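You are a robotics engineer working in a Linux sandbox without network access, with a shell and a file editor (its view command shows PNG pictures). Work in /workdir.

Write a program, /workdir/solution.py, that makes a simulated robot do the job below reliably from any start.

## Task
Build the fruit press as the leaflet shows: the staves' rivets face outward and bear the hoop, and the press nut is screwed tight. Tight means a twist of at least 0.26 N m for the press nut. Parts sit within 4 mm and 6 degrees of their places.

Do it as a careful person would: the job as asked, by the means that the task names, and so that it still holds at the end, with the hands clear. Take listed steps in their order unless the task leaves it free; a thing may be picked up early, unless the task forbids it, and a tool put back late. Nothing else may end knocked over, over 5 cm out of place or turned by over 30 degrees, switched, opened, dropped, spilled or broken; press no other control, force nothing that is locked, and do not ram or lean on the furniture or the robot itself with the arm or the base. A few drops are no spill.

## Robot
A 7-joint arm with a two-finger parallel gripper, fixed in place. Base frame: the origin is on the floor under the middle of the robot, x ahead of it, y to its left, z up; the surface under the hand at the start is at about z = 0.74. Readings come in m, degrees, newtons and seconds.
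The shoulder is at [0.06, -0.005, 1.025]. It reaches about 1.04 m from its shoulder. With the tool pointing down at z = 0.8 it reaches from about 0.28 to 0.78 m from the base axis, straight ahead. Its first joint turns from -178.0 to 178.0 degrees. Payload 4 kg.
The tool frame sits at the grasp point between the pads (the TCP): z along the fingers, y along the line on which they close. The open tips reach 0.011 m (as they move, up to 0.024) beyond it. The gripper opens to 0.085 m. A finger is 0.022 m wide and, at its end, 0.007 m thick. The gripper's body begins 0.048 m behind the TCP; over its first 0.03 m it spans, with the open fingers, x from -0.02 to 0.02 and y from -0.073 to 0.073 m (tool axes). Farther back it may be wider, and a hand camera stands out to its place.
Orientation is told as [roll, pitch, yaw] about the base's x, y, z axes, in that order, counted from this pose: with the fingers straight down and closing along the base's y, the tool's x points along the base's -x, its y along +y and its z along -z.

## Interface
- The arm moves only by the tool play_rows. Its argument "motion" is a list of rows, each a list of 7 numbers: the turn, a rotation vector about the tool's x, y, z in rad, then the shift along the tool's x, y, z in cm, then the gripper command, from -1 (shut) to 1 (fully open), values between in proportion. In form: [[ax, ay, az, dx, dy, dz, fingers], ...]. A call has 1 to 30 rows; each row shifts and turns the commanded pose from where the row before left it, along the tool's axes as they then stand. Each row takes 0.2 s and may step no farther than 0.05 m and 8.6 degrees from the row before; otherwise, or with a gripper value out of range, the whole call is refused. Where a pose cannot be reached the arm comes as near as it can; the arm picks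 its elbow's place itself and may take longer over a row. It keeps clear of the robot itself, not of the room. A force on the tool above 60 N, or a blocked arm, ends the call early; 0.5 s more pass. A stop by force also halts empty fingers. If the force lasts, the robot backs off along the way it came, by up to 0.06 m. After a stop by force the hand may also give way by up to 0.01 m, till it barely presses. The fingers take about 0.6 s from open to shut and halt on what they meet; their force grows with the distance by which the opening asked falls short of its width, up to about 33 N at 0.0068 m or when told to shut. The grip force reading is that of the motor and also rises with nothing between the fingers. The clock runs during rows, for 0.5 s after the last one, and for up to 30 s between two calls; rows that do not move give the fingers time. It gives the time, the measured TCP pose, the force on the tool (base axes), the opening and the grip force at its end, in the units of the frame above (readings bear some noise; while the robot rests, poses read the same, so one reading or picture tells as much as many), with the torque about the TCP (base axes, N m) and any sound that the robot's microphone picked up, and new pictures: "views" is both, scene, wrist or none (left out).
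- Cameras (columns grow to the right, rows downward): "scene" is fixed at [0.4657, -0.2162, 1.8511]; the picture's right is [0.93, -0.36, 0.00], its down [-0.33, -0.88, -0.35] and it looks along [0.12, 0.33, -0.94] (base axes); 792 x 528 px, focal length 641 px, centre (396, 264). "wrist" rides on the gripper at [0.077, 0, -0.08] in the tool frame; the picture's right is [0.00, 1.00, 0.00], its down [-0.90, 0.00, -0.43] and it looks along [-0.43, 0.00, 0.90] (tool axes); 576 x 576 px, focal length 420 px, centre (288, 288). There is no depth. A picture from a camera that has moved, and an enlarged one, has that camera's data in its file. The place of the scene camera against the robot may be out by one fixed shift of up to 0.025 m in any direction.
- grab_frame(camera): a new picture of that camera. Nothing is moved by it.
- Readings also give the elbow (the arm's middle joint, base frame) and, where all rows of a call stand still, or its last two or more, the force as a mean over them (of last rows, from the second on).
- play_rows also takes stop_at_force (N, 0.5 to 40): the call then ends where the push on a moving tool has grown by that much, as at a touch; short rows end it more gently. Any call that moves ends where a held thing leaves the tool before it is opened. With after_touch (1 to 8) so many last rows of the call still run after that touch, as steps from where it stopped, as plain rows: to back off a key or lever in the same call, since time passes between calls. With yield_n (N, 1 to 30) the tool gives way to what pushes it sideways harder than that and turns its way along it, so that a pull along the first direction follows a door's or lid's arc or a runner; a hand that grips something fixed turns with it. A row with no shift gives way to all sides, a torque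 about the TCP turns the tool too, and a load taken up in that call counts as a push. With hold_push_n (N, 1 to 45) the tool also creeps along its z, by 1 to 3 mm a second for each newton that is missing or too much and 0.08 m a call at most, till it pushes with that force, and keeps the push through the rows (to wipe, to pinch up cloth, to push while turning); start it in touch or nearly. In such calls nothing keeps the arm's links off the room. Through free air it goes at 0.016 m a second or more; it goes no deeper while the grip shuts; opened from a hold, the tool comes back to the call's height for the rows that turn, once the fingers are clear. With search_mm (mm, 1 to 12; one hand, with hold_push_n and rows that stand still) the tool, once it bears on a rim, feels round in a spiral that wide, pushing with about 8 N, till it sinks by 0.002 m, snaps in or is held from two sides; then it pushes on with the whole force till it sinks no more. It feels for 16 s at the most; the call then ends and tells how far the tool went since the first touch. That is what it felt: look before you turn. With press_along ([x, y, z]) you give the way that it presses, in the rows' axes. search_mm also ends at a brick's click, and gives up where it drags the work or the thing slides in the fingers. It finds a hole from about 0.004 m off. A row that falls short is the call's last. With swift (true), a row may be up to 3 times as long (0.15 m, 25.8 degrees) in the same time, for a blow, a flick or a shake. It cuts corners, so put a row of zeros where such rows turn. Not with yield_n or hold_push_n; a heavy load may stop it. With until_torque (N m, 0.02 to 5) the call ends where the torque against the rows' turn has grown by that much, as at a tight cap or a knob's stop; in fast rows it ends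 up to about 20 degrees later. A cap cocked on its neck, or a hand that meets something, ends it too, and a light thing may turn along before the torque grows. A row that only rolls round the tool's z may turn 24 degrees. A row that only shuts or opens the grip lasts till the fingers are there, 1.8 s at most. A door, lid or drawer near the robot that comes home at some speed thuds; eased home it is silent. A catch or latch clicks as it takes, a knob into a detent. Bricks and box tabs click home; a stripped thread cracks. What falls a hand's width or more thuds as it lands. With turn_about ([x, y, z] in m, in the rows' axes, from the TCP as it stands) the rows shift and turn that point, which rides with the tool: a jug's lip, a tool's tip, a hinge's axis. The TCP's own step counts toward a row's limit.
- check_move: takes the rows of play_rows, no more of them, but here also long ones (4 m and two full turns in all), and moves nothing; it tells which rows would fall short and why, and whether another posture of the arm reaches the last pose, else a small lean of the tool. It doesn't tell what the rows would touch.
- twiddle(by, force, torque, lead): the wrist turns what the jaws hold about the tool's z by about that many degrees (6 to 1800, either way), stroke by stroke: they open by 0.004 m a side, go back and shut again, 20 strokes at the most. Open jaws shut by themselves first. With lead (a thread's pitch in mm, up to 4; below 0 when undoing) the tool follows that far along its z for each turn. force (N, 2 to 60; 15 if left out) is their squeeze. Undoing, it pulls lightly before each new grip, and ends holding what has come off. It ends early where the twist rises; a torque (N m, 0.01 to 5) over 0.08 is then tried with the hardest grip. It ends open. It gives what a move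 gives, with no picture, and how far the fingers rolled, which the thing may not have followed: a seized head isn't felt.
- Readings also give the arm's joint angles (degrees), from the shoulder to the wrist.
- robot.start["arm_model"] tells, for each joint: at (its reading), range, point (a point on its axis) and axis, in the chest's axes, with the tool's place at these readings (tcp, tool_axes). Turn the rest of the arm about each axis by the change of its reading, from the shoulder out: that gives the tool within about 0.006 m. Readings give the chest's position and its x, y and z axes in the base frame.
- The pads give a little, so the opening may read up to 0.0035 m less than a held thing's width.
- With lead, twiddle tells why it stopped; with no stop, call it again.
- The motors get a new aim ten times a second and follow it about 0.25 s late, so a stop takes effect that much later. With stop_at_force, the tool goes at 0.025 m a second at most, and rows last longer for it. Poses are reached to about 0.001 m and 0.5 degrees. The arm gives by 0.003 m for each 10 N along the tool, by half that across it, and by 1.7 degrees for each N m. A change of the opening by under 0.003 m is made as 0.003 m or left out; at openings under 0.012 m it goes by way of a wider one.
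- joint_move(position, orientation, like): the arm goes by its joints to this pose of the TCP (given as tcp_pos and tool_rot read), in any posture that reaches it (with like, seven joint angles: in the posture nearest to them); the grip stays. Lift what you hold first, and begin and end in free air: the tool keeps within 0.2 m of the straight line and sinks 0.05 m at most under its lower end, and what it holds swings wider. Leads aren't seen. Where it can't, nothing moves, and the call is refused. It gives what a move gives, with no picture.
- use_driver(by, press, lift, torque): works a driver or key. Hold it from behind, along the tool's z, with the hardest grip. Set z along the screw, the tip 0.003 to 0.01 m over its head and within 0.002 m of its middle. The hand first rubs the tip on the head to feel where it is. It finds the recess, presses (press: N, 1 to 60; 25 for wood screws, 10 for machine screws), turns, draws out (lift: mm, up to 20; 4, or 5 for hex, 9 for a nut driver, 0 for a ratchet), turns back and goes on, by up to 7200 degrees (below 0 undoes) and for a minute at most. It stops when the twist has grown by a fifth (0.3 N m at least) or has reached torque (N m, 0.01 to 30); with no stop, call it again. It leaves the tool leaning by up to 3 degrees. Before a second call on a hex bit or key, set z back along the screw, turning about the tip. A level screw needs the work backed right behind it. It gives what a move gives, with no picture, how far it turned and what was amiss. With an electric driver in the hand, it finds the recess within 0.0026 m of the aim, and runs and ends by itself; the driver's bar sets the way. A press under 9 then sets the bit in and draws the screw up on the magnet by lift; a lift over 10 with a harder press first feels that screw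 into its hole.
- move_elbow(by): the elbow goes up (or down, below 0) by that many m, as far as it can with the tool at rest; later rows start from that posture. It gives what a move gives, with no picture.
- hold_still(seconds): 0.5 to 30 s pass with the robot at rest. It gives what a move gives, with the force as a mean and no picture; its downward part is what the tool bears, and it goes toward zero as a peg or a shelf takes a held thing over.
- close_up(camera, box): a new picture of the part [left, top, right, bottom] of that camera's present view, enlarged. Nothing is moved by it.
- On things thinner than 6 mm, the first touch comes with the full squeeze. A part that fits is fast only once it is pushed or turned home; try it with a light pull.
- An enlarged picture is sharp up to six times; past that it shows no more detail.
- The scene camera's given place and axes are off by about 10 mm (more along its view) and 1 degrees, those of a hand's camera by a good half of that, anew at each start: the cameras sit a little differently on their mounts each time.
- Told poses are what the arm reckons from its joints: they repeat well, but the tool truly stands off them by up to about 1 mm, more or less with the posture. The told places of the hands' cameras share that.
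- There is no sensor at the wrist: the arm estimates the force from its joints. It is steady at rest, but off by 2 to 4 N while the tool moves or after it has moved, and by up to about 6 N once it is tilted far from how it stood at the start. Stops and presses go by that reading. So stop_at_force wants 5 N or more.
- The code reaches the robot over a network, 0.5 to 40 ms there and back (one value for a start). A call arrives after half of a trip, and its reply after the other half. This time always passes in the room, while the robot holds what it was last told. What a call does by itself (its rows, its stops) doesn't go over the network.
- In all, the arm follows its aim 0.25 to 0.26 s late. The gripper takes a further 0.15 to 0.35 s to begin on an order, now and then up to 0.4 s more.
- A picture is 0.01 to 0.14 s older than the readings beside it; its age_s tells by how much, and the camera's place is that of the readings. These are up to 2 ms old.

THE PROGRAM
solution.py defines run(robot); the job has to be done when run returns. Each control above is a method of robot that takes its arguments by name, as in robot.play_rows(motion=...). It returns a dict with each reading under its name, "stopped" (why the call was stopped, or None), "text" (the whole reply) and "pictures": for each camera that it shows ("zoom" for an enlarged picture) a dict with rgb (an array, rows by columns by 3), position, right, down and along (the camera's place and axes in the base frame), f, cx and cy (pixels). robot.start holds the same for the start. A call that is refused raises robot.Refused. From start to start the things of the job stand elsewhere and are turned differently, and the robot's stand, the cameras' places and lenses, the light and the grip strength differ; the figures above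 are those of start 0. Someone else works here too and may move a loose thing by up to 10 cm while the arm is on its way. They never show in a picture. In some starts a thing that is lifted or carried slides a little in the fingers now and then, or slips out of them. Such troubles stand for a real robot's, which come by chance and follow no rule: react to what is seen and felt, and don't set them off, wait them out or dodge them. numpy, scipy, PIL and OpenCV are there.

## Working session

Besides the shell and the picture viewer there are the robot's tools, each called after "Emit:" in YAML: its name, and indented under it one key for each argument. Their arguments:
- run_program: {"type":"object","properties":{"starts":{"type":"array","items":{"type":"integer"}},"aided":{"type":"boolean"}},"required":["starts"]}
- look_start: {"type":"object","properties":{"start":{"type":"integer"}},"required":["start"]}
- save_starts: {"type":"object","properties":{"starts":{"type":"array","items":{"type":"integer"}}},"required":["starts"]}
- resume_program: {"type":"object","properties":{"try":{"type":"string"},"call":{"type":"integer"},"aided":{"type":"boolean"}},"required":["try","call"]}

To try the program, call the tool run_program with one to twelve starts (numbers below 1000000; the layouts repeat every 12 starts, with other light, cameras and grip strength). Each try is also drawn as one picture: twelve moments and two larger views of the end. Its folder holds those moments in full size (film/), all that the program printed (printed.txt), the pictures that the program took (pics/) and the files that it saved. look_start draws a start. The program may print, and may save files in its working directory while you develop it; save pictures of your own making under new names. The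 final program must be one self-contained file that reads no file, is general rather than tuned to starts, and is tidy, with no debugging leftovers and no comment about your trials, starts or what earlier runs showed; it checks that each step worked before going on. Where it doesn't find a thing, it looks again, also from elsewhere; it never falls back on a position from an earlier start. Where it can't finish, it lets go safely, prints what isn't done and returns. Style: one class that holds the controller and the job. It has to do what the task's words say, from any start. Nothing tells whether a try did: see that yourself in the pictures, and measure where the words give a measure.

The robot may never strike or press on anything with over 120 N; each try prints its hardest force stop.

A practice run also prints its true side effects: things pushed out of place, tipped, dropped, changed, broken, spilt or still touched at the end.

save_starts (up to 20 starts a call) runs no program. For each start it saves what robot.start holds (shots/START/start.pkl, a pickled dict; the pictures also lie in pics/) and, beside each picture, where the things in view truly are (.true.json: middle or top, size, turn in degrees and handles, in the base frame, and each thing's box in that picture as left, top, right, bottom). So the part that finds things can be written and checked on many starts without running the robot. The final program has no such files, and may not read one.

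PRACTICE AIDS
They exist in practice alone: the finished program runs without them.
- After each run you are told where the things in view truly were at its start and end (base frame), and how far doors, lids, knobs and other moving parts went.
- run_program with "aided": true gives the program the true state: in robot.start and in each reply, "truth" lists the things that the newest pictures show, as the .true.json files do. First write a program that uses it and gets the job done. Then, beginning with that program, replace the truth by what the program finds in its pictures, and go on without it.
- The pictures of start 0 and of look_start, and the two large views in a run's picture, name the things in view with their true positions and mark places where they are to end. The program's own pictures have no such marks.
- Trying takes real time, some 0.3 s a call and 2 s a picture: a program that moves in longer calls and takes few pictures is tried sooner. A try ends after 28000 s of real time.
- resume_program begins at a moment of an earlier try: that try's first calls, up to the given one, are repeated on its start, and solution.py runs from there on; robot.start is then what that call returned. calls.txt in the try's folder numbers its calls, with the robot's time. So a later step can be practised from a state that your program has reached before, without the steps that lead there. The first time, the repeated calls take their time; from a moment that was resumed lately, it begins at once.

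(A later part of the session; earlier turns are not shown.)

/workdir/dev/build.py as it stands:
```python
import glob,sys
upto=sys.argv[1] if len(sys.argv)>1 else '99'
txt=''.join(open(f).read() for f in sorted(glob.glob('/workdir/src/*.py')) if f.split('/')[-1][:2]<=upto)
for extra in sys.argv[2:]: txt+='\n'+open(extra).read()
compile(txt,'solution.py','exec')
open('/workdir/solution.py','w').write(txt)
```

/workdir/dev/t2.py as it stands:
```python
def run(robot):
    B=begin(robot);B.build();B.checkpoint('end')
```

```bash
cd /workdir; cat src/36_parts.py; cat dev/s10.py
```

```text
def board_tint(views, press):
    """The log colour of the bare grey board."""
    spots = apply(press, [(x, y, BOARD) for x in steps(0.42, 0.02) for y in steps(0.14, 0.02) if np.hypot(x, y) > 0.13])
    seen = [(view, project(view, spots)[0]) for view in views]
    return np.median(np.concatenate([sample(view.light, pixels[in_sight(view, pixels)]) for view, pixels in seen]), 0)


def in_sight(view, pixels, margin=2):
    return within(view, pixels, margin) & (sample(hand_mask(view), pixels) > 0)


def showing(views, point, most=12):
    """The views that have the point in sight, the sharpest first."""
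    scales = []
    for view in views:
        pixel, depth = project(view, point[None])
        scales.append((view.f / depth * in_sight(view, pixel, 10))[0])
    return [views[k] for k in np.argsort(scales)[::-1][:most] if scales[k] > 0]


def finish_mask(view, finish):
    """Where a view shows this finish."""
    if finish not in view.maps:
        red, green, blue = np.moveaxis(cv2.GaussianBlur(view.light, (0, 0), 0.8) - view.grey, 2, 0)
        warm, yellow = red - green, green - blue
        if finish == 'dotted':
            grey = view.light.mean(2)
            size = int(view.f * 0.017) // 2 * 2 + 1
            strokes = [np.ones((1, size)), np.ones((size, 1)), np.eye(size - 2), np.eye(size - 2)[::-1]]
            pit = np.min([cv2.morphologyEx(grey, cv2.MORPH_BLACKHAT, k.astype(np.uint8)) for k in strokes], 0)
            dots = (pit > 0.1) & (pit >= cv2.dilate(pit, np.ones((3, 3), np.uint8))) & (warm < 0.36)
            mask = cv2.boxFilter(dots.astype(np.float32), -1, (4 * size, 4 * size), normalize=False) > 2.5
        else:
            mask = {'pale wood': (warm > 0.12) & (warm < 0.45) & (yellow > 0.17) & (green > -1.15),
                    'brown wood': (warm > 0.24) & (warm < 0.56) & (yellow > 0.14) & (green < -0.1),
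                    'wood': (warm > 0.1) & (yellow > 0.1), 'red': warm > 0.44,
                    'iron': (np.abs(warm) < 0.17) & (np.abs(yellow) < 0.17) & (green < -0.3),
                    'brass': (warm > 0.06) & (warm < 0.36) & (yellow > 0.22)}[finish]
        view.maps[finish] = mask.astype(np.uint8)
    return view.maps[finish]


def likeness(finish, views, points, blockers=None, trust=0.0):
    """For each row of points, the share of their sightings that show this finish."""
    total, count = np.full(len(points), float(trust)), np.full(len(points), 1e-3 + trust)
    for view in views:
        rows = np.flatnonzero(within(view, project(view, points.mean(1))[0], -60))
        pixels = project(view, points[rows])[0]
        seen = in_sight(view, pixels)
        if blockers is not None:
            seen[seen] = ~hidden(points[rows][seen], view.eye[:3, 3], blockers)
        total[rows] += (sample(finish_mask(view, finish), pixels) * seen).sum(1)
        count[rows] += seen.sum(1)
    return total / count


def segments(view, press):
    """The straight edges of a view that lie over the table: the rays to their ends and the normals of their planes."""
    if 'segments' not in view.maps:
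        detector = cv2.createLineSegmentDetector(cv2.LSD_REFINE_STD, 0.8, 0.6, 1.0)
        red = unclipped(view.rgb)[..., 0]
        found = detector.detect(cv2.convertScaleAbs(red, alpha=255 / max(255, np.percentile(red, 97))))[0]
        ends = np.zeros((0, 2, 2)) if found is None else found.reshape(-1, 2, 2).astype(float)
        middles, along = ends.mean(1), ends[:, 1] - ends[:, 0]
        spots = on_level(view, middles, press[2, 3] + BOARD)
        length = np.linalg.norm(along, axis=1) * project(view, spots)[1] / view.f
        local = apply(inv(press), spots)
        keep = (length > 0.013) & (sample(hand_mask(view), middles) > 0)
        keep &= (np.abs(local[:, :2] - (0, 0.07)) < (0.75, 0.36)).all(1)
        across = unit(along[:, ::-1] * (1, -1)) * 2.5
        sides = sample(view.light, np.stack([middles + across, middles - across]))
        keep &= (sides[..., 0] - sides[..., 2]).max(0) > 0.35
        ends = rays(view, ends[keep])
        view.maps['segments'] = ends, unit(np.cross(ends[:, 0], ends[:, 1]))
    return view.maps['segments']


def crossings(a, b, press):
    """The lines in space, as pairs of ends, that an edge of the view a and one of the view b may both show."""
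    (ends_a, planes_a), (ends_b, planes_b) = segments(a, press), segments(b, press)
    from_a, from_b = a.eye[:3, 3], b.eye[:3, 3]
    depths = (planes_b @ (from_b - from_a)) / (ends_a @ planes_b.T + 1e-12)
    heights = from_a[2] + depths * ends_a[..., 2:] - press[2, 3]
    fine = ((heights > TABLE - 12 * MM) & (heights < 0.1)).all(1) & (np.abs(planes_a @ planes_b.T) < 0.96)
    i, j = np.nonzero(fine)
    line = from_a + depths[i, :, j][..., None] * ends_a[i]
    other_depths = (planes_a[i] @ (from_a - from_b))[:, None] / (dot(ends_b[j], planes_a[i, None]) + 1e-12)
    other = from_b + ends_b[j] * other_depths[..., None]
    length, way = np.linalg.norm(line[:, 1] - line[:, 0], axis=1), unit(line[:, 1] - line[:, 0])
    low, high = np.sort(dot(other - line[:, :1], way[:, None]), 1).T
    shared, whole = np.minimum(high, length) - np.maximum(low, 0), np.maximum(high, length) - np.minimum(low, 0)
    keep = (shared > 0.014) & (shared > 0.55 * whole) & (whole < 0.12)
    span = np.c_[np.minimum(low, 0), np.maximum(high, length)]
    return (line[:, :1] + span[..., None] * way[:, None])[keep]


def mean_support(views, points, tangents, tolerance, facing=None):
    """Edge support over all views for each row of points; facing(eye) tells which of them can be seen from there."""
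    total, count = np.zeros(len(points)), np.full(len(points), 0.8 * points.shape[1])
    for view in views:
        rows = np.flatnonzero(within(view, project(view, points.mean(1))[0], -30))
        if len(rows):
            value, seen = support(view, points[rows], tangents[rows], tolerance)
            weight = seen if facing is None else seen * facing(view.eye[:3, 3], rows)
            total[rows] += (value * weight).sum(1)
            count[rows] += weight.sum(1)
    return total / count


def lines_in_space(views, press, known, most):
    """The best supported straight edges that are not those of the known shapes."""
    pairs = itertools.combinations(views, 2)
    lines = np.concatenate([np.zeros((0, 2, 3))] + [crossings(a, b, press) for a, b in pairs])
    if not len(lines):
        return []
    way, length = unit(lines[:, 1] - lines[:, 0]), np.linalg.norm(lines[:, 1] - lines[:, 0], axis=1)
    points = lines[:, :1] + (lines[:, 1:] - lines[:, :1]) * np.linspace(0.08, 0.92, 5)[:, None]
    apart_from_known = cKDTree(known.cloud).query(points, distance_upper_bound=4.5 * MM)[0]
    keep = np.isinf(apart_from_known).mean(1) > 0.3
    lines, way, length, points = lines[keep], way[keep], length[keep], points[keep]
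    worth = mean_support(views, points, np.broadcast_to(way[:, None], points.shape), 0.8 * MM)
    worth = worth * (worth > 0.17) * np.sqrt(length)
    chosen = []
    while len(chosen) < most and len(worth) and worth.max() > 0:
        k = np.argmax(worth)
        chosen.append(lines[k])
        offset = lines - lines[k].mean(0)
        along = offset @ way[k]
        beside = np.linalg.norm(offset - along[..., None] * way[k], axis=2).max(1)
        worth[(beside < 4 * MM) & (np.abs(along.mean(1)) < 0.5 * length[k] + 0.25 * length)] = 0
    return chosen


def box_support(views, centres, axes, half, tolerance):
    """Edge support of many boxes of one size; the rows of axes are each box's own axes."""
    spots, ways, faces = [], [], []
    for k, i, j in itertools.product(range(3), (-1, 1), (-1, 1)):
        n1, n2 = i * np.eye(3)[(k + 1) % 3], j * np.eye(3)[(k + 2) % 3]
        count = int(np.clip(round(half[k] / 0.011), 1, 4))
        for along in (np.arange(count) + 0.5) / count * 2 - 1:
            spots.append((n1 + n2) * (half - 0.4 * MM) + np.eye(3)[k] * half * along)
            ways.append(np.eye(3)[k])
            faces.append((n1, n2))
    spots, faces = np.array(spots), np.array(faces)

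    def facing(eye, rows):
        look = unit((axes[rows] @ (eye - centres[rows])[..., None])[..., 0])
        return np.maximum(look @ faces[:, 0].T, look @ faces[:, 1].T) > 0.15

    return mean_support(views, centres[:, None] + spots @ axes, np.array(ways) @ axes, tolerance, facing)


def boxes_on(line, half, edges, press):
    """Centres and axes of the boxes above the ground that have the line in an edge along one of the given axes."""
    way, length = unit(line[1] - line[0]), np.linalg.norm(line[1] - line[0])
    level = unit(np.cross(way, Z if abs(way[2]) < 0.9 else X))
    centres, axes = [np.zeros((0, 3))], [np.zeros((0, 3, 3))]
    for k in edges:
        spare = 2 * half[k] - length
        if -8 * MM < spare < 1.45 * half[k]:
            slides = np.linspace(-spare / 2, spare / 2, 1 if spare < 5 * MM else 2 if spare < 12 * MM else 4)
            roll, hand, slide = (g.reshape(-1, 1) for g in np.meshgrid(np.arange(24) * np.pi / 12, (-1, 1), slides))
            first = level * np.cos(roll) + np.cross(way, level) * np.sin(roll)
            second = np.cross(way, first)
            centres.append(line.mean(0) + way * slide + first * half[(k + 1) % 3] + hand * second * half[(k + 2) % 3])
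            axes.append(np.roll(np.stack([np.broadcast_to(way, first.shape), first, second], 1), k, 1))
    centres, axes = np.concatenate(centres), np.concatenate(axes)
    tips = centres[:, None] + (np.array(list(itertools.product((-1, 1), repeat=3))) * half) @ axes
    lowest = np.where(apply(inv(press), tips)[..., 1] > TABLE_FRONT, tips[..., 2] - press[2, 3] - TABLE, 0).min(1)
    keep = (lowest > -5 * MM) & (lowest < 0.085) & (centres[:, 2] > ground(press, centres))
    return centres[keep], axes[keep]


def peaks(places, scores, radius, most):
    """Indices of the best scores, no two of them from places nearer than the radius, and not too many from one spot."""
    scores, chosen = scores.copy(), []
    while len(chosen) < most and len(scores) and scores.max() > 0:
        chosen.append(np.argmax(scores))
        away = np.linalg.norm(places - places[chosen[-1]], axis=1)
        scores *= (away >= radius) * np.where(away < 0.035, 0.88, 1.0)
    return chosen


def box_guesses(kind, lines, views, press, most):
    """Likely poses of staves or blocks along the lines."""
    half = SHAPES[kind].boxes[0, 12:] + 0.7 * MM
    options = [boxes_on(line, half, (2,) if kind == 'stave' else (0, 1, 2), press) for line in lines]
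    centres, axes = (np.concatenate(column) for column in zip((np.zeros((0, 3)), np.zeros((0, 3, 3))), *options))
    alike = likeness(FINISHES[kind], views, centres[:, None] + CORES[kind] @ axes)
    centres, axes, alike = centres[alike > 0.4], axes[alike > 0.4], alike[alike > 0.4]
    scores = box_support(views, centres, axes, half, 1.0 * MM) * alike
    return [pose(centres[k], axes[k].T) for k in peaks(centres, scores * (scores > 0.1), 5 * MM, most)]


def climb(s, T, views, blockers, tilt, reach):
    """Improves the pose of a shape by trying many small changes, ever finer."""
    chance = np.random.default_rng(0)
    for share in (1.0, 0.7, 0.45, 0.3, 0.2):
        twists = chance.uniform(-1, 1, (300, 6)) * share * np.array([tilt, tilt, tilt, reach, reach, 1.5 * reach])
        twists[0], twists[1:60, :3] = 0, 0
        T, _ = best_of(s, T, views, twists, max(1.0 * MM, 0.45 * share * reach), blockers)
    return T


def level_poses(kind, cells, views, press):
    """The attitudes of a round part on level ground, each with the places of its middle where the colour is right."""
    cells = np.c_[cells[:, :2], ground(press, cells)]
    cells = cells[likeness(FINISHES[kind], views, cells[:, None] + CORES[kind][:4] * (1, 1, 0) + 0.012 * Z) > 0.28]
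    rolled = [turn(Z, k * np.pi / 12) @ turn(Y, np.pi / 2) for k in range(12)]
    fallen = {'drain tube': rolled, 'plate': [turn(X, np.pi)]}.get(kind, [])
    for R, extra in itertools.product([np.eye(4)] + fallen, (0, 0.008, 0.017)):
        yield R, cells + (extra - apply(R, SHAPES[kind].cloud)[:, 2].min()) * Z


def leaning_poses(kind, cells, views, press):
    """The same for a part that has fallen against something, with its foot on the ground or in the pan."""
    in_pan = np.linalg.norm(cells[:, :2] - press[:2, 3], axis=1) < 97 * MM
    cells = np.c_[cells[:, :2], np.where(in_pan, press[2, 3] + PAN_FLOOR, ground(press, cells))]
    for tilt, k in itertools.product(rad(np.arange(20, 170 if kind == 'plate' else 90, 15)), range(18)):
        R = turn(Z, k * np.pi / 9) @ turn(Y, tilt)
        points = apply(R, SHAPES[kind].wire[:, :3])
        centres = cells - points[np.argmin(points[:, 2])]
        alike = likeness(FINISHES[kind], views, centres[:, None] + apply(R, CORES[kind]))
        yield R, centres[np.argsort(-alike)[:400]]


def round_guesses(kind, poses, views, blockers, most=5):
    """The likeliest poses of a round part, from among attitudes that each come with places of its middle."""
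    s, options = SHAPES[kind], []
    body = shape(wire=s.wire[:len(s.wire) - len(MARKS.get(kind, shape()).wire)], rods=s.rods[:1], drums=s.drums[:2])
    for R, centres in poses:
        here = placed(body, R)
        points, tangents, _ = outline(here, 9.0 * Z)
        keep = np.flatnonzero(~hidden(points, 9.0 * Z, here))
        keep = keep[np.linspace(0, len(keep) - 1, 20).astype(int)]
        ways = np.broadcast_to(tangents[keep], (len(centres), 20, 3))
        scores = mean_support(views, centres[:, None] + points[keep], ways, 2 * MM)
        best = np.argsort(-scores)[:300]
        scores = scores[best] * likeness(FINISHES[kind], views, centres[best, None] + apply(R, CORES[kind]))
        options += [(scores[k], shift(*centres[best[k]]) @ R) for k in peaks(centres[best], scores, 0.02, most)]
    guesses, tilt = [], min(0.45, 0.013 / np.linalg.norm(body.wire[:, :3], axis=1).max())
    for k in peaks(np.array([T[:3, 3] for _, T in options]), np.array([score for score, _ in options]), 0.012, most):
        T = options[k][1]
        near = showing(views, T[:3, 3], 9)
        if kind != 'press nut':
            T = climb(body, T, near, blockers, tilt, 0.006)
        if kind in MARKS:
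            spins = np.c_[np.outer(rad(np.arange(0, 180, 2.5)), T[:3, 2]), np.zeros((72, 3))]
            T, _ = best_of(MARKS[kind], T, near, spins, (2.5 if kind == 'press nut' else 1.2) * MM)
        if kind == 'press nut':
            T = climb(MARKS[kind], T, near, blockers, 0.2, 0.008) @ shift(z=NUT_BAR)
            rolls = [T @ turn(X, a) @ shift(z=-NUT_BAR) for a in np.arange(24) * np.pi / 12]
            guesses += sorted(rolls, key=lambda T: -rate(body, T, near, twist_grid(), 1.5 * MM)[0])[:3]
        else:
            guesses.append(T)
    return guesses


def body_of(kind):
    """A part as far as it can be fitted without knowing which end of it is which."""
    return SLAT if kind == 'stave' else SHAPES[kind]


def edge_credit(kind, T, views, blockers, trust=0.0):
    """How well the edges in the views bear out a part at this pose, from 0 to 1.

    trust is the credit if none is in sight. Either end of a stave counts for much."""
    here = placed(only(body_of(kind), 'wire', 'rods', 'balls', 'boxes', 'drums'), T)
    pulls = [edge_pulls(here, view, 0.8 * MM, blockers) for view in views]
    points, _, misses, clear = (np.concatenate(column) for column in zip(*pulls))
    values = np.minimum(clear / 0.45, 1) * np.exp(-0.5 * (misses / (0.7 * MM)) ** 2)
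    total = (values.sum() + 12 * trust) / (len(values) + 12)
    if kind == 'stave':
        along = (points - T[:3, 3]) @ T[:3, 2]
        ends = [(values[end].sum() + 5 * total) / (end.sum() + 6) for end in (along > 0.0535, along < -0.0535)]
        total = 0.5 * total + 0.3 * min(ends) + 0.2 * max(ends)
    return total


def credit(kind, T, views, blockers):
    """The same, if the colour is right too; clear edges will do for the bright tube, which mirrors what is near it."""
    edges = edge_credit(kind, T, views, blockers)
    alike = likeness(FINISHES[kind], views, apply(T, CORES[kind])[None], blockers)[0]
    return edges * min(1.0, max(alike / 0.8, (edges - 0.5) / 0.2 * (kind == 'drain tube')))


def neighbours_of(T, views, blockers):
    """Other poses of a stave that share edges with this one: slid along its length, or across by one side."""
    ends = shape(wire=SLAT.wire[np.abs(SLAT.wire[:, 5]) < 0.5], boxes=SLAT.boxes)
    slides = np.c_[np.zeros((61, 3)), np.outer(steps(0.045, 0.0015), T[:3, 2])]
    slid, _ = best_of(ends, T, views, slides, 0.8 * MM, blockers)
    rolls = [slid @ shift(x) @ turn(Z, a) @ shift(-x) for x in (-0.015, 0.015) for a in rad([-14, 14])]
    return [slid, slid @ shift(y=0.007), slid @ shift(y=-0.007)] + rolls


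def gap_between(kind, T, solids):
    """From a part to the nearest of the solids; below zero where they overlap."""
    points = apply(T, body_of(kind).cloud)
    far = np.linalg.norm(solids.boxes[:, :3] - T[:3, 3], axis=1) - np.linalg.norm(solids.boxes[:, 12:], axis=1)
    near = shape(boxes=solids.boxes[far < 0.11], drums=solids.drums)
    return distances(points, near).min()


# The ways round that a stave may be, for all that its outline tells.
FLIPS = [np.eye(4), turn(Z, np.pi), turn(X, np.pi), turn(Y, np.pi)]


def rivet_places(T, beyond=MM, along=0.0):
    return np.array([apply(T @ flip, RIVET + beyond * Y + along * Z) for flip in FLIPS])


def read_rivet(stave, views, known):
    """Adds up what the views show for and against each way round of a stave, and turns its pose the likeliest way.

    A rivet is a dark grey spot between light flanks."""
    spots = np.array([rivet_places(stave.T, MM, along * MM) for along in (0, 9, -9, 13, -13)])
    solids, signs = join(only(known, 'boxes', 'drums'), placed(only(SLAT, 'boxes'), stave.T)), stave.signs.copy()
    for view in views:
        pixels, depth = project(view, spots)
        colours = sample(view.light, pixels) - view.grey
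        (red, green, _), flanks = colours[0].T, np.maximum(colours[1:3], colours[3:]).min(0)
        dark = np.minimum((-0.5 - green) / 0.25, (0.2 - red + green) / 0.1)
        distinct = np.clip(np.minimum((flanks[:, 1] - green - 0.25) / 0.35, (flanks[:, 0] + 0.4) / 0.15), 0, 1)
        seen = in_sight(view, pixels[0]) & ~hidden(spots[0], view.eye[:3, 3], solids, -1.5 * MM)
        signs += seen * np.clip(0.3 / depth[0], 1, 1.5) * np.clip(dark, -1.5, distinct)
    gaps = distances(rivet_places(stave.T, 3 * MM), known)
    best = np.argmax(signs + 0.4 * (np.abs(gaps) < 1.5 * MM) - np.clip(-gaps / MM - 1.5, 0, 1.2) + [0.1, 0, 0, 0])
    stave.T, stave.signs = stave.T @ FLIPS[best], np.clip(signs[np.arange(4) ^ best], -5, 5)
    stave.sure = signs[best] > max(2.5 + stave.signs[1:].max(), -0.5)


def candidate(kind, T, views, known, reaches=(2.5, 1.5, 1.0, 0.8)):
    """A part fitted to the views from the pose T."""
    near = showing(views, T[:3, 3]) or views
    T, _ = fit(body_of(kind), T, near, reaches, known)
    return Record(kind=kind, T=T, views=near, credit=credit(kind, T, near, known), signs=np.zeros(4),
                  sure=kind != 'stave', fitted=False, inspected=False, moves=0, setbacks=0, searches=0)


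def guided(kind, T):
    """Whether a part at this pose in the press's frame is in a rack's slot or on the spindle or pegs."""
    guides = {'stave': RACK_SLOTS, 'block': [(0, 32), (0, -32)], 'hoop': np.zeros((0, 2))}.get(kind, [(0, 0)])
    foot = T[:2, 3] - T[:2, 2] * np.sign(T[2, 2]) * 0.047 * (kind == 'stave')
    return abs(T[2, 2]) > 0.98 and np.linalg.norm(np.array(guides) * MM - foot, axis=1).min(initial=1) < 9 * MM


def detect(views, press, known, wanted, centre, reach, hints, least_credit):
    """The parts that the views show within reach (along, across the board) of the centre.

    known: the shapes that are not looked for; wanted: at most how many of each kind;
    hints: parts as they were last known, which may have moved only a little."""
    middle = apply(inv(press), centre)
    cells = apply(press, [(middle[0] + x, middle[1] + y, 0)
                          for x in steps(reach[0], 0.004) for y in steps(reach[1], 0.004)])
    lines = lines_in_space(views, press, known, 260) if wanted.get('stave') or wanted.get('block') else []
    options, found = [], []
    for hint in hints:
        near = showing(views, hint.T[:3, 3], 8)
        starts = [climb(body_of(hint.kind), shift(z=z) @ hint.T, near, known, 0.2, 0.008) for z in (-0.012, 0, 0.012)]
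        options += [candidate(hint.kind, T, views, known) for T in [hint.T] + starts]
    for kind in filter(wanted.get, wanted):
        if kind in ('stave', 'block'):
            guesses = box_guesses(kind, lines, views, press, 24 + 10 * wanted[kind])
        else:
            guesses = round_guesses(kind, level_poses(kind, cells, views, press), views, known)
            if any(hint.kind == kind for hint in hints):
                guesses += round_guesses(kind, leaning_poses(kind, cells, views, press), views, known)
        options += [candidate(kind, T, views, known) for T in guesses]

    def worth(o):
        place, gap = apply(inv(press), o.T[:3, 3]), gap_between(o.kind, o.T, known)
        if (np.abs(place - middle)[:2] > reach).any() or place[1] < TABLE_FRONT or len(o.views) < 2:
            return 0
        if gap < -2.8 * MM and not guided(o.kind, inv(press) @ o.T):
            return 0
        if o.kind in ('stave', 'block') and (distances(apply(o.T, CORES[o.kind]), known) < MM).sum() > 2:
            return 0
        lacking = wanted[o.kind] > sum(p.kind == o.kind for p in found)
        return o.credit * lacking * np.interp(gap, (3 * MM, 12 * MM), (1, 0.65))

    def promise(o):
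        """A stave that fits poorly may do much better in one of the poses next to its own."""
        value = worth(o)
        return max(value, min(value + 0.15, 0.55)) if value and o.raw else value

    options = [changed(o, raw=o.kind == 'stave') for o in options]
    while options and max(values := [promise(o) for o in options]) >= least_credit:
        best = options[int(np.argmax(values))]
        options = [o for o, value in zip(options, values) if value and o is not best]
        if best.raw:
            for _ in range(2):
                rivals = [candidate('stave', T, views, known) for T in neighbours_of(best.T, best.views, known)]
                best = max([best] + rivals, key=worth)
            options.append(changed(best, raw=False))
            continue
        found.append(best)
        known = join(known, placed(body_of(best.kind), best.T))
        for o in options:
            if apart(o.T, best.T)[0] < 0.13 and worth(o):
                o.credit = credit(o.kind, o.T, o.views, known)
    for part in found:
        if part.kind == 'stave':
            read_rivet(part, part.views, known)
    return found


def backdrop(views, press):
    """Walls round whatever large thing stands on the table behind the board, such as the leaflet."""
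    grid = np.meshgrid(steps(0.8, 0.01), 0.33 + steps(0.15, 0.01), [TABLE], indexing='ij')
    spots, square = apply(press, np.stack(grid, -1)[:, :, 0]), np.ones((3, 3), np.uint8)
    margin = {'borderType': cv2.BORDER_CONSTANT, 'borderValue': 0}
    bare = likeness('pale wood', views, spots.reshape(-1, 1, 3)).reshape(spots.shape[:2]) > 0.4
    taken = cv2.morphologyEx((~bare).astype(np.uint8), cv2.MORPH_CLOSE, square)
    taken = cv2.dilate(cv2.morphologyEx(taken, cv2.MORPH_OPEN, np.ones((11, 9), np.uint8), **margin), square)
    walls, roof = spots[taken > cv2.erode(taken, square, **margin)], spots[::2, ::2][taken[::2, ::2] > 0] + 0.3 * Z
    return shape(cloud=np.concatenate([walls + z * Z for z in np.arange(0.005, 0.31, 0.015)] + [roof]))
from s1 import *
# s10.py run[:n] : first survey offline, all credits
for a in sys.argv[1:]:
    r,n=a.split(':') if ':' in a else (a,min(int(f.split('/s')[-1][:-4]) for f in glob.glob(rundir(a)+'/ck/s*.pkl')))
    B,views,centre,reach=stock(r,n);g=board_tint(views,B.press)
    for v in views: v.grey=g
    t=time.time();PressBuilder.take_stock(B,views,centre,reach,0.38)
    print(a,round(time.time()-t),' '.join(f"{p.kind[:2]}{p.credit:.2f}{'' if p.sure else '?'}" for p in B.parts),{k:v for k,v in B.lacking().items() if v},flush=True)
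    if len(sys.argv)==2: print([np.round(p.T[:3,3],3).tolist() for p in B.parts if p.kind=='stave'],len(backdrop(views,B.press).cloud))
```

```bash
cd /workdir; python3 dev/build.py 99 dev/harness.py dev/t2.py; awk 'length>120' src/*.py; df -h /workdir | tail -1
```

```text
/dev/vda        252G   35G   47G  44% /
```

Emit:
run_program:
  starts: [1204,2037,2036,2054,2084,2094]

```text
start 1204: the program ran to its end; ended at 2359 s after 1599 calls; force stops 0; side effects: none; picture: runs/050_start1204/film.png
truly, at the start (base frame, m): press stave middle [0.616, 0.302, 0.757], turned 1.0 degrees; press stave middle [0.581, 0.12, 0.773], turned 106.0 degrees; press stave middle [0.509, 0.099, 0.762], turned 173.0 degrees; press stave middle [0.509, 0.226, 0.757], turned -112.0 degrees; press stave middle [0.71, 0.391, 0.795], turned 10.0 degrees; press stave middle [0.417, 0.331, 0.752], turned -46.0 degrees; press stave middle [0.428, 0.128, 0.752], turned -101.0 degrees; press stave middle [0.658, 0.345, 0.784], turned -98.0 degrees; press stave middle [0.395, 0.183, 0.795], turned -130.0 degrees; press stave middle [0.438, 0.238, 0.757], turned 167.0 degrees; pressing block middle [0.72, 0.343, 0.769], turned -2.0 degrees; pressing block middle [0.393, -0.106, 0.758], turned -85.0 degrees; drain tube middle [0.604, 0.403, 0.782], turned 159.0 degrees; press hoop middle [0.707, -0.276, 0.76], turned -89.0 degrees; pressing plate middle [0.5, -0.25, 0.767], turned -90.0 degrees; thrust disc middle [0.508, -0.571, 0.746], turned 146.0 degrees
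truly, at the end (base frame, m): press stave middle [0.633, -0.098, 0.842], turned 54.0 degrees; press stave middle [0.601, 0.002, 0.842], turned 162.0 degrees; press stave middle [0.633, -0.022, 0.842], turned 126.0 degrees; press stave middle [0.601, -0.121, 0.842], turned 18.0 degrees; press stave middle [0.528, -0.022, 0.842], turned -126.0 degrees; press stave middle [0.516, -0.06, 0.842], turned -90.0 degrees; press stave middle [0.561, -0.122, 0.842], turned -18.0 degrees; press stave middle [0.56, 0.001, 0.842], turned -162.0 degrees; press stave middle [0.528, -0.098, 0.842], turned -55.0 degrees; press stave middle [0.646, -0.06, 0.842], turned 90.0 degrees; pressing block middle [0.549, -0.06, 0.902], turned -90.0 degrees; pressing block middle [0.613, -0.061, 0.902], turned -91.0 degrees; press hoop middle [0.582, -0.059, 0.88], turned -90.0 degrees; pressing plate middle [0.581, -0.06, 0.888], turned -90.0 degrees; thrust disc middle [0.581, -0.06, 0.926], turned -142.0 degrees; brass washer middle [0.581, -0.06, 0.933], turned 124.0 degrees
Setback: the fingers did not close on the stave as they should
Setback: the stave has slipped out of the fingers
Setback: the plate has slipped out of the fingers
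The press is built and its nut is tight.

start 2037: the program ran to its end; ended at 2411 s after 1642 calls; force stops 0; side effects: none; picture: runs/050_start2037/film.png
truly, at the start (base frame, m): press stave middle [0.299, 0.459, 0.758], turned -156.0 degrees; press stave middle [0.3, 0.588, 0.757], turned -134.0 degrees; press stave middle [0.177, 0.563, 0.766], turned 112.0 degrees; press stave middle [0.409, 0.406, 0.774], turned -99.0 degrees; press stave middle [0.304, 0.292, 0.757], turned 43.0 degrees; press stave middle [0.229, 0.382, 0.755], turned 134.0 degrees; press stave middle [0.593, 0.434, 0.758], turned -158.0 degrees; press stave middle [0.201, 0.399, 0.752], turned -48.0 degrees; press stave middle [0.318, 0.711, 0.754], turned 64.0 degrees; press stave middle [0.3, 0.47, 0.769], turned 127.0 degrees; pressing block middle [0.16, 0.573, 0.758], turned 58.0 degrees; pressing block middle [0.533, 0.535, 0.766], turned -122.0 degrees; drain tube middle [0.186, 0.532, 0.793], turned -137.0 degrees; press hoop middle [0.745, 0.186, 0.76], turned -45.0 degrees; pressing plate middle [0.601, 0.106, 0.767], turned -45.0 degrees; thrust disc middle [0.614, -0.048, 0.753], turned -36.0 degrees
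truly, at the end (base frame, m): press stave middle [0.569, 0.343, 0.842], turned 135.0 degrees; press stave middle [0.553, 0.239, 0.842], turned 27.0 degrees; press stave middle [0.459, 0.287, 0.842], turned -81.0 degrees; press stave middle [0.478, 0.251, 0.842], turned -45.0 degrees; press stave middle [0.513, 0.233, 0.842], turned -10.0 degrees; press stave middle [0.581, 0.268, 0.842], turned 64.0 degrees; press stave middle [0.534, 0.361, 0.842], turned 171.0 degrees; press stave middle [0.587, 0.307, 0.842], turned 99.0 degrees; press stave middle [0.466, 0.326, 0.842], turned -117.0 degrees; press stave middle [0.494, 0.355, 0.842], turned -153.0 degrees; pressing block middle [0.546, 0.32, 0.902], turned 136.0 degrees; pressing block middle [0.501, 0.273, 0.902], turned 135.0 degrees; drain tube middle [0.523, 0.298, 0.829], turned -169.0 degrees; press hoop middle [0.522, 0.297, 0.88], turned 135.0 degrees; pressing plate middle [0.523, 0.296, 0.888], turned -43.0 degrees; thrust disc middle [0.523, 0.297, 0.926], turned 134.0 degrees
Setback: the drain tube has slipped out of the fingers
Setback: the stave has slipped out of the fingers
Setback: the washer has slipped out of the fingers
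The press is built and its nut is tight.

start 2036: the program ran to its end; ended at 1792 s after 1262 calls; force stops 0; side effects: none; picture: runs/050_start2036/film.png
truly, at the start (base frame, m): press stave middle [0.486, 0.576, 0.746], turned 92.0 degrees; press stave middle [0.347, 0.656, 0.795], turned 7.0 degrees; press stave middle [0.197, 0.564, 0.795], turned 75.0 degrees; press stave middle [0.219, 0.3, 0.755], turned -166.0 degrees; press stave middle [0.473, 0.471, 0.757], turned -125.0 degrees; press stave middle [0.133, 0.496, 0.795], turned 101.0 degrees; press stave middle [0.177, 0.514, 0.795], turned -109.0 degrees; press stave middle [0.145, 0.352, 0.795], turned -51.0 degrees; press stave middle [0.534, 0.485, 0.753], turned -147.0 degrees; press stave middle [0.433, 0.613, 0.748], turned 85.0 degrees; pressing block middle [0.254, 0.241, 0.767], turned -79.0 degrees; pressing block middle [0.415, 0.079, 0.765], turned 175.0 degrees; drain tube middle [0.284, 0.633, 0.782], turned 164.0 degrees; press hoop middle [0.745, 0.115, 0.76], turned -45.0 degrees; pressing plate middle [0.601, 0.035, 0.767], turned -45.0 degrees; thrust disc middle [0.826, -0.192, 0.746], turned 51.0 degrees
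truly, at the end (base frame, m): press stave middle [0.587, 0.236, 0.842], turned 99.0 degrees; press stave middle [0.493, 0.284, 0.842], turned -153.0 degrees; press stave middle [0.553, 0.169, 0.842], turned 27.0 degrees; press stave middle [0.477, 0.181, 0.842], turned -45.0 degrees; press stave middle [0.513, 0.163, 0.842], turned -9.0 degrees; press stave middle [0.459, 0.217, 0.842], turned -81.0 degrees; press stave middle [0.569, 0.273, 0.842], turned 135.0 degrees; press stave middle [0.581, 0.197, 0.842], turned 63.0 degrees; press stave middle [0.533, 0.291, 0.842], turned 171.0 degrees; press stave middle [0.466, 0.256, 0.842], turned -117.0 degrees; pressing block middle [0.499, 0.204, 0.902], turned 133.0 degrees; pressing block middle [0.546, 0.248, 0.902], turned -46.0 degrees; drain tube middle [0.523, 0.227, 0.829], turned 27.0 degrees; press hoop middle [0.523, 0.228, 0.88], turned -45.0 degrees; pressing plate middle [0.523, 0.226, 0.888], turned -46.0 degrees; thrust disc middle [0.523, 0.227, 0.926], turned 132.0 degrees
The press is built and its nut is tight.

start 2054: the program ran to its end; ended at 2306 s after 1603 calls; force stops 0; side effects: none; picture: runs/050_start2054/film.png
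truly, at the start (base frame, m): press stave middle [0.429, 0.363, 0.755], turned 92.0 degrees; press stave middle [0.462, 0.482, 0.795], turned -25.0 degrees; press stave middle [0.48, 0.427, 0.757], turned 89.0 degrees; press stave middle [0.774, 0.19, 0.761], turned -134.0 degrees; press stave middle [0.392, 0.452, 0.755], turned 178.0 degrees; press stave middle [0.756, 0.154, 0.754], turned -45.0 degrees; press stave middle [0.74, 0.397, 0.752], turned 147.0 degrees; press stave middle [0.458, 0.323, 0.757], turned -97.0 degrees; press stave middle [0.549, 0.186, 0.757], turned -172.0 degrees; press stave middle [0.801, 0.321, 0.746], turned 88.0 degrees; pressing block middle [0.471, 0.259, 0.769], turned -167.0 degrees; pressing block middle [0.378, 0.053, 0.751], turned -135.0 degrees; drain tube middle [0.633, 0.435, 0.793], turned 64.0 degrees; press hoop middle [0.651, -0.228, 0.76], turned -77.0 degrees; pressing plate middle [0.455, -0.205, 0.767], turned -146.0 degrees; thrust disc middle [0.479, -0.472, 0.746], turned -100.0 degrees
truly, at the end (base frame, m): press stave middle [0.633, 0.002, 0.842], turned 53.0 degrees; press stave middle [0.561, 0.102, 0.842], turned -162.0 degrees; press stave middle [0.528, 0.078, 0.842], turned -126.0 degrees; press stave middle [0.6, -0.021, 0.842], turned 18.0 degrees; press stave middle [0.528, 0.002, 0.842], turned -54.0 degrees; press stave middle [0.633, 0.078, 0.842], turned 126.0 degrees; press stave middle [0.645, 0.04, 0.842], turned 90.0 degrees; press stave middle [0.561, -0.022, 0.842], turned -18.0 degrees; press stave middle [0.516, 0.04, 0.842], turned -90.0 degrees; press stave middle [0.6, 0.102, 0.842], turned 162.0 degrees; pressing block middle [0.548, 0.042, 0.902], turned 89.0 degrees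; pressing block middle [0.612, 0.04, 0.902], turned -91.0 degrees; press hoop middle [0.581, 0.041, 0.88], turned -90.0 degrees; pressing plate middle [0.58, 0.04, 0.888], turned -91.0 degrees; thrust disc middle [0.579, 0.04, 0.926], turned 165.0 degrees; brass washer middle [0.58, 0.041, 0.933], turned 18.0 degrees
Setback: the stave has slipped out of the fingers
Setback: the stave is not where it was
Setback: the stave has slipped out of the fingers
Setback: the stave has slipped out of the fingers
Setback: the press nut has slipped out of the fingers
The press is built and its nut is tight.

start 2084: the program ran to its end; ended at 1781 s after 1197 calls; force stops 0; side effects: none; picture: runs/050_start2084/film.png
truly, at the start (base frame, m): press stave middle [0.486, 0.576, 0.746], turned 92.0 degrees; press stave middle [0.347, 0.656, 0.795], turned 7.0 degrees; press stave middle [0.197, 0.563, 0.795], turned 75.0 degrees; press stave middle [0.219, 0.3, 0.755], turned -166.0 degrees; press stave middle [0.474, 0.471, 0.757], turned -125.0 degrees; press stave middle [0.133, 0.496, 0.795], turned 101.0 degrees; press stave middle [0.177, 0.514, 0.795], turned -109.0 degrees; press stave middle [0.146, 0.352, 0.795], turned -51.0 degrees; press stave middle [0.534, 0.485, 0.753], turned -147.0 degrees; press stave middle [0.433, 0.613, 0.748], turned 85.0 degrees; pressing block middle [0.254, 0.241, 0.767], turned -79.0 degrees; pressing block middle [0.415, 0.079, 0.765], turned 175.0 degrees; drain tube middle [0.284, 0.633, 0.782], turned 164.0 degrees; press hoop middle [0.745, 0.115, 0.76], turned -45.0 degrees; pressing plate middle [0.601, 0.035, 0.767], turned -45.0 degrees; thrust disc middle [0.826, -0.192, 0.746], turned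 51.0 degrees
truly, at the end (base frame, m): press stave middle [0.569, 0.272, 0.842], turned 135.0 degrees; press stave middle [0.466, 0.255, 0.842], turned -117.0 degrees; press stave middle [0.552, 0.169, 0.842], turned 27.0 degrees; press stave middle [0.46, 0.217, 0.842], turned -81.0 degrees; press stave middle [0.513, 0.162, 0.842], turned -10.0 degrees; press stave middle [0.478, 0.181, 0.842], turned -45.0 degrees; press stave middle [0.587, 0.237, 0.842], turned 99.0 degrees; press stave middle [0.494, 0.284, 0.842], turned -153.0 degrees; press stave middle [0.581, 0.197, 0.842], turned 63.0 degrees; pressing block middle [0.502, 0.204, 0.902], turned 135.0 degrees; pressing block middle [0.546, 0.249, 0.902], turned -45.0 degrees; drain tube middle [0.523, 0.226, 0.829], turned 12.0 degrees; press hoop middle [0.524, 0.227, 0.88], turned -45.0 degrees; pressing plate middle [0.524, 0.226, 0.888], turned -45.0 degrees; thrust disc middle [0.524, 0.227, 0.926], turned -25.0 degrees; brass washer middle [0.524, 0.227, 0.933], turned -151.0 degrees
Setback: the stave has slipped out of the fingers
Setback: the stave has slipped out of the fingers
Setback: the block is not where it was
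The press is built and its nut is tight.

start 2094: the program ran to its end; ended at 1895 s after 1324 calls; force stops 0; side effects: none; picture: runs/050_start2094/film.png
truly, at the start (base frame, m): press stave middle [0.813, -0.107, 0.746], turned 139.0 degrees; press stave middle [0.626, -0.186, 0.757], turned -47.0 degrees; press stave middle [0.358, -0.144, 0.752], turned 48.0 degrees; press stave middle [0.527, -0.294, 0.757], turned -61.0 degrees; press stave middle [0.443, -0.503, 0.756], turned -123.0 degrees; press stave middle [0.528, -0.07, 0.757], turned -2.0 degrees; press stave middle [0.485, -0.173, 0.757], turned -85.0 degrees; press stave middle [0.672, 0.079, 0.747], turned -31.0 degrees; press stave middle [0.606, -0.402, 0.795], turned 60.0 degrees; press stave middle [0.42, -0.242, 0.766], turned 7.0 degrees; pressing block middle [0.713, -0.318, 0.751], turned 18.0 degrees; pressing block middle [0.437, -0.115, 0.769], turned 85.0 degrees; drain tube middle [0.722, -0.052, 0.753], turned 131.0 degrees; press hoop middle [0.257, -0.603, 0.76], turned -135.0 degrees; pressing plate middle [-0.037, -0.645, 0.762], turned 44.0 degrees; thrust disc middle [0.034, -0.469, 0.754], turned 165.0 degrees
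truly, at the end (base frame, m): press stave middle [0.338, -0.439, 0.842], turned -27.0 degrees; press stave middle [0.425, -0.352, 0.842], turned 117.0 degrees; press stave middle [0.304, -0.372, 0.842], turned -98.0 degrees; press stave middle [0.432, -0.393, 0.842], turned 81.0 degrees; press stave middle [0.358, -0.318, 0.842], turned -171.0 degrees; press stave middle [0.398, -0.324, 0.842], turned 153.0 degrees; press stave middle [0.378, -0.446, 0.842], turned 9.0 degrees; press stave middle [0.414, -0.427, 0.842], turned 45.0 degrees; press stave middle [0.31, -0.411, 0.842], turned -63.0 degrees; press stave middle [0.322, -0.336, 0.842], turned -135.0 degrees; pressing block middle [0.345, -0.36, 0.902], turned -133.0 degrees; pressing block middle [0.39, -0.404, 0.902], turned 45.0 degrees; drain tube middle [0.368, -0.382, 0.829], turned -120.0 degrees; press hoop middle [0.369, -0.381, 0.88], turned 45.0 degrees; pressing plate middle [0.367, -0.382, 0.888], turned 45.0 degrees; thrust disc middle [0.368, -0.383, 0.926], turned -56.0 degrees
Setback: the stave is not where it was
Setback: the stave has slipped out of the fingers
Setback: the fingers did not close on the stave as they should
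The press is built and its nut is tight.
```

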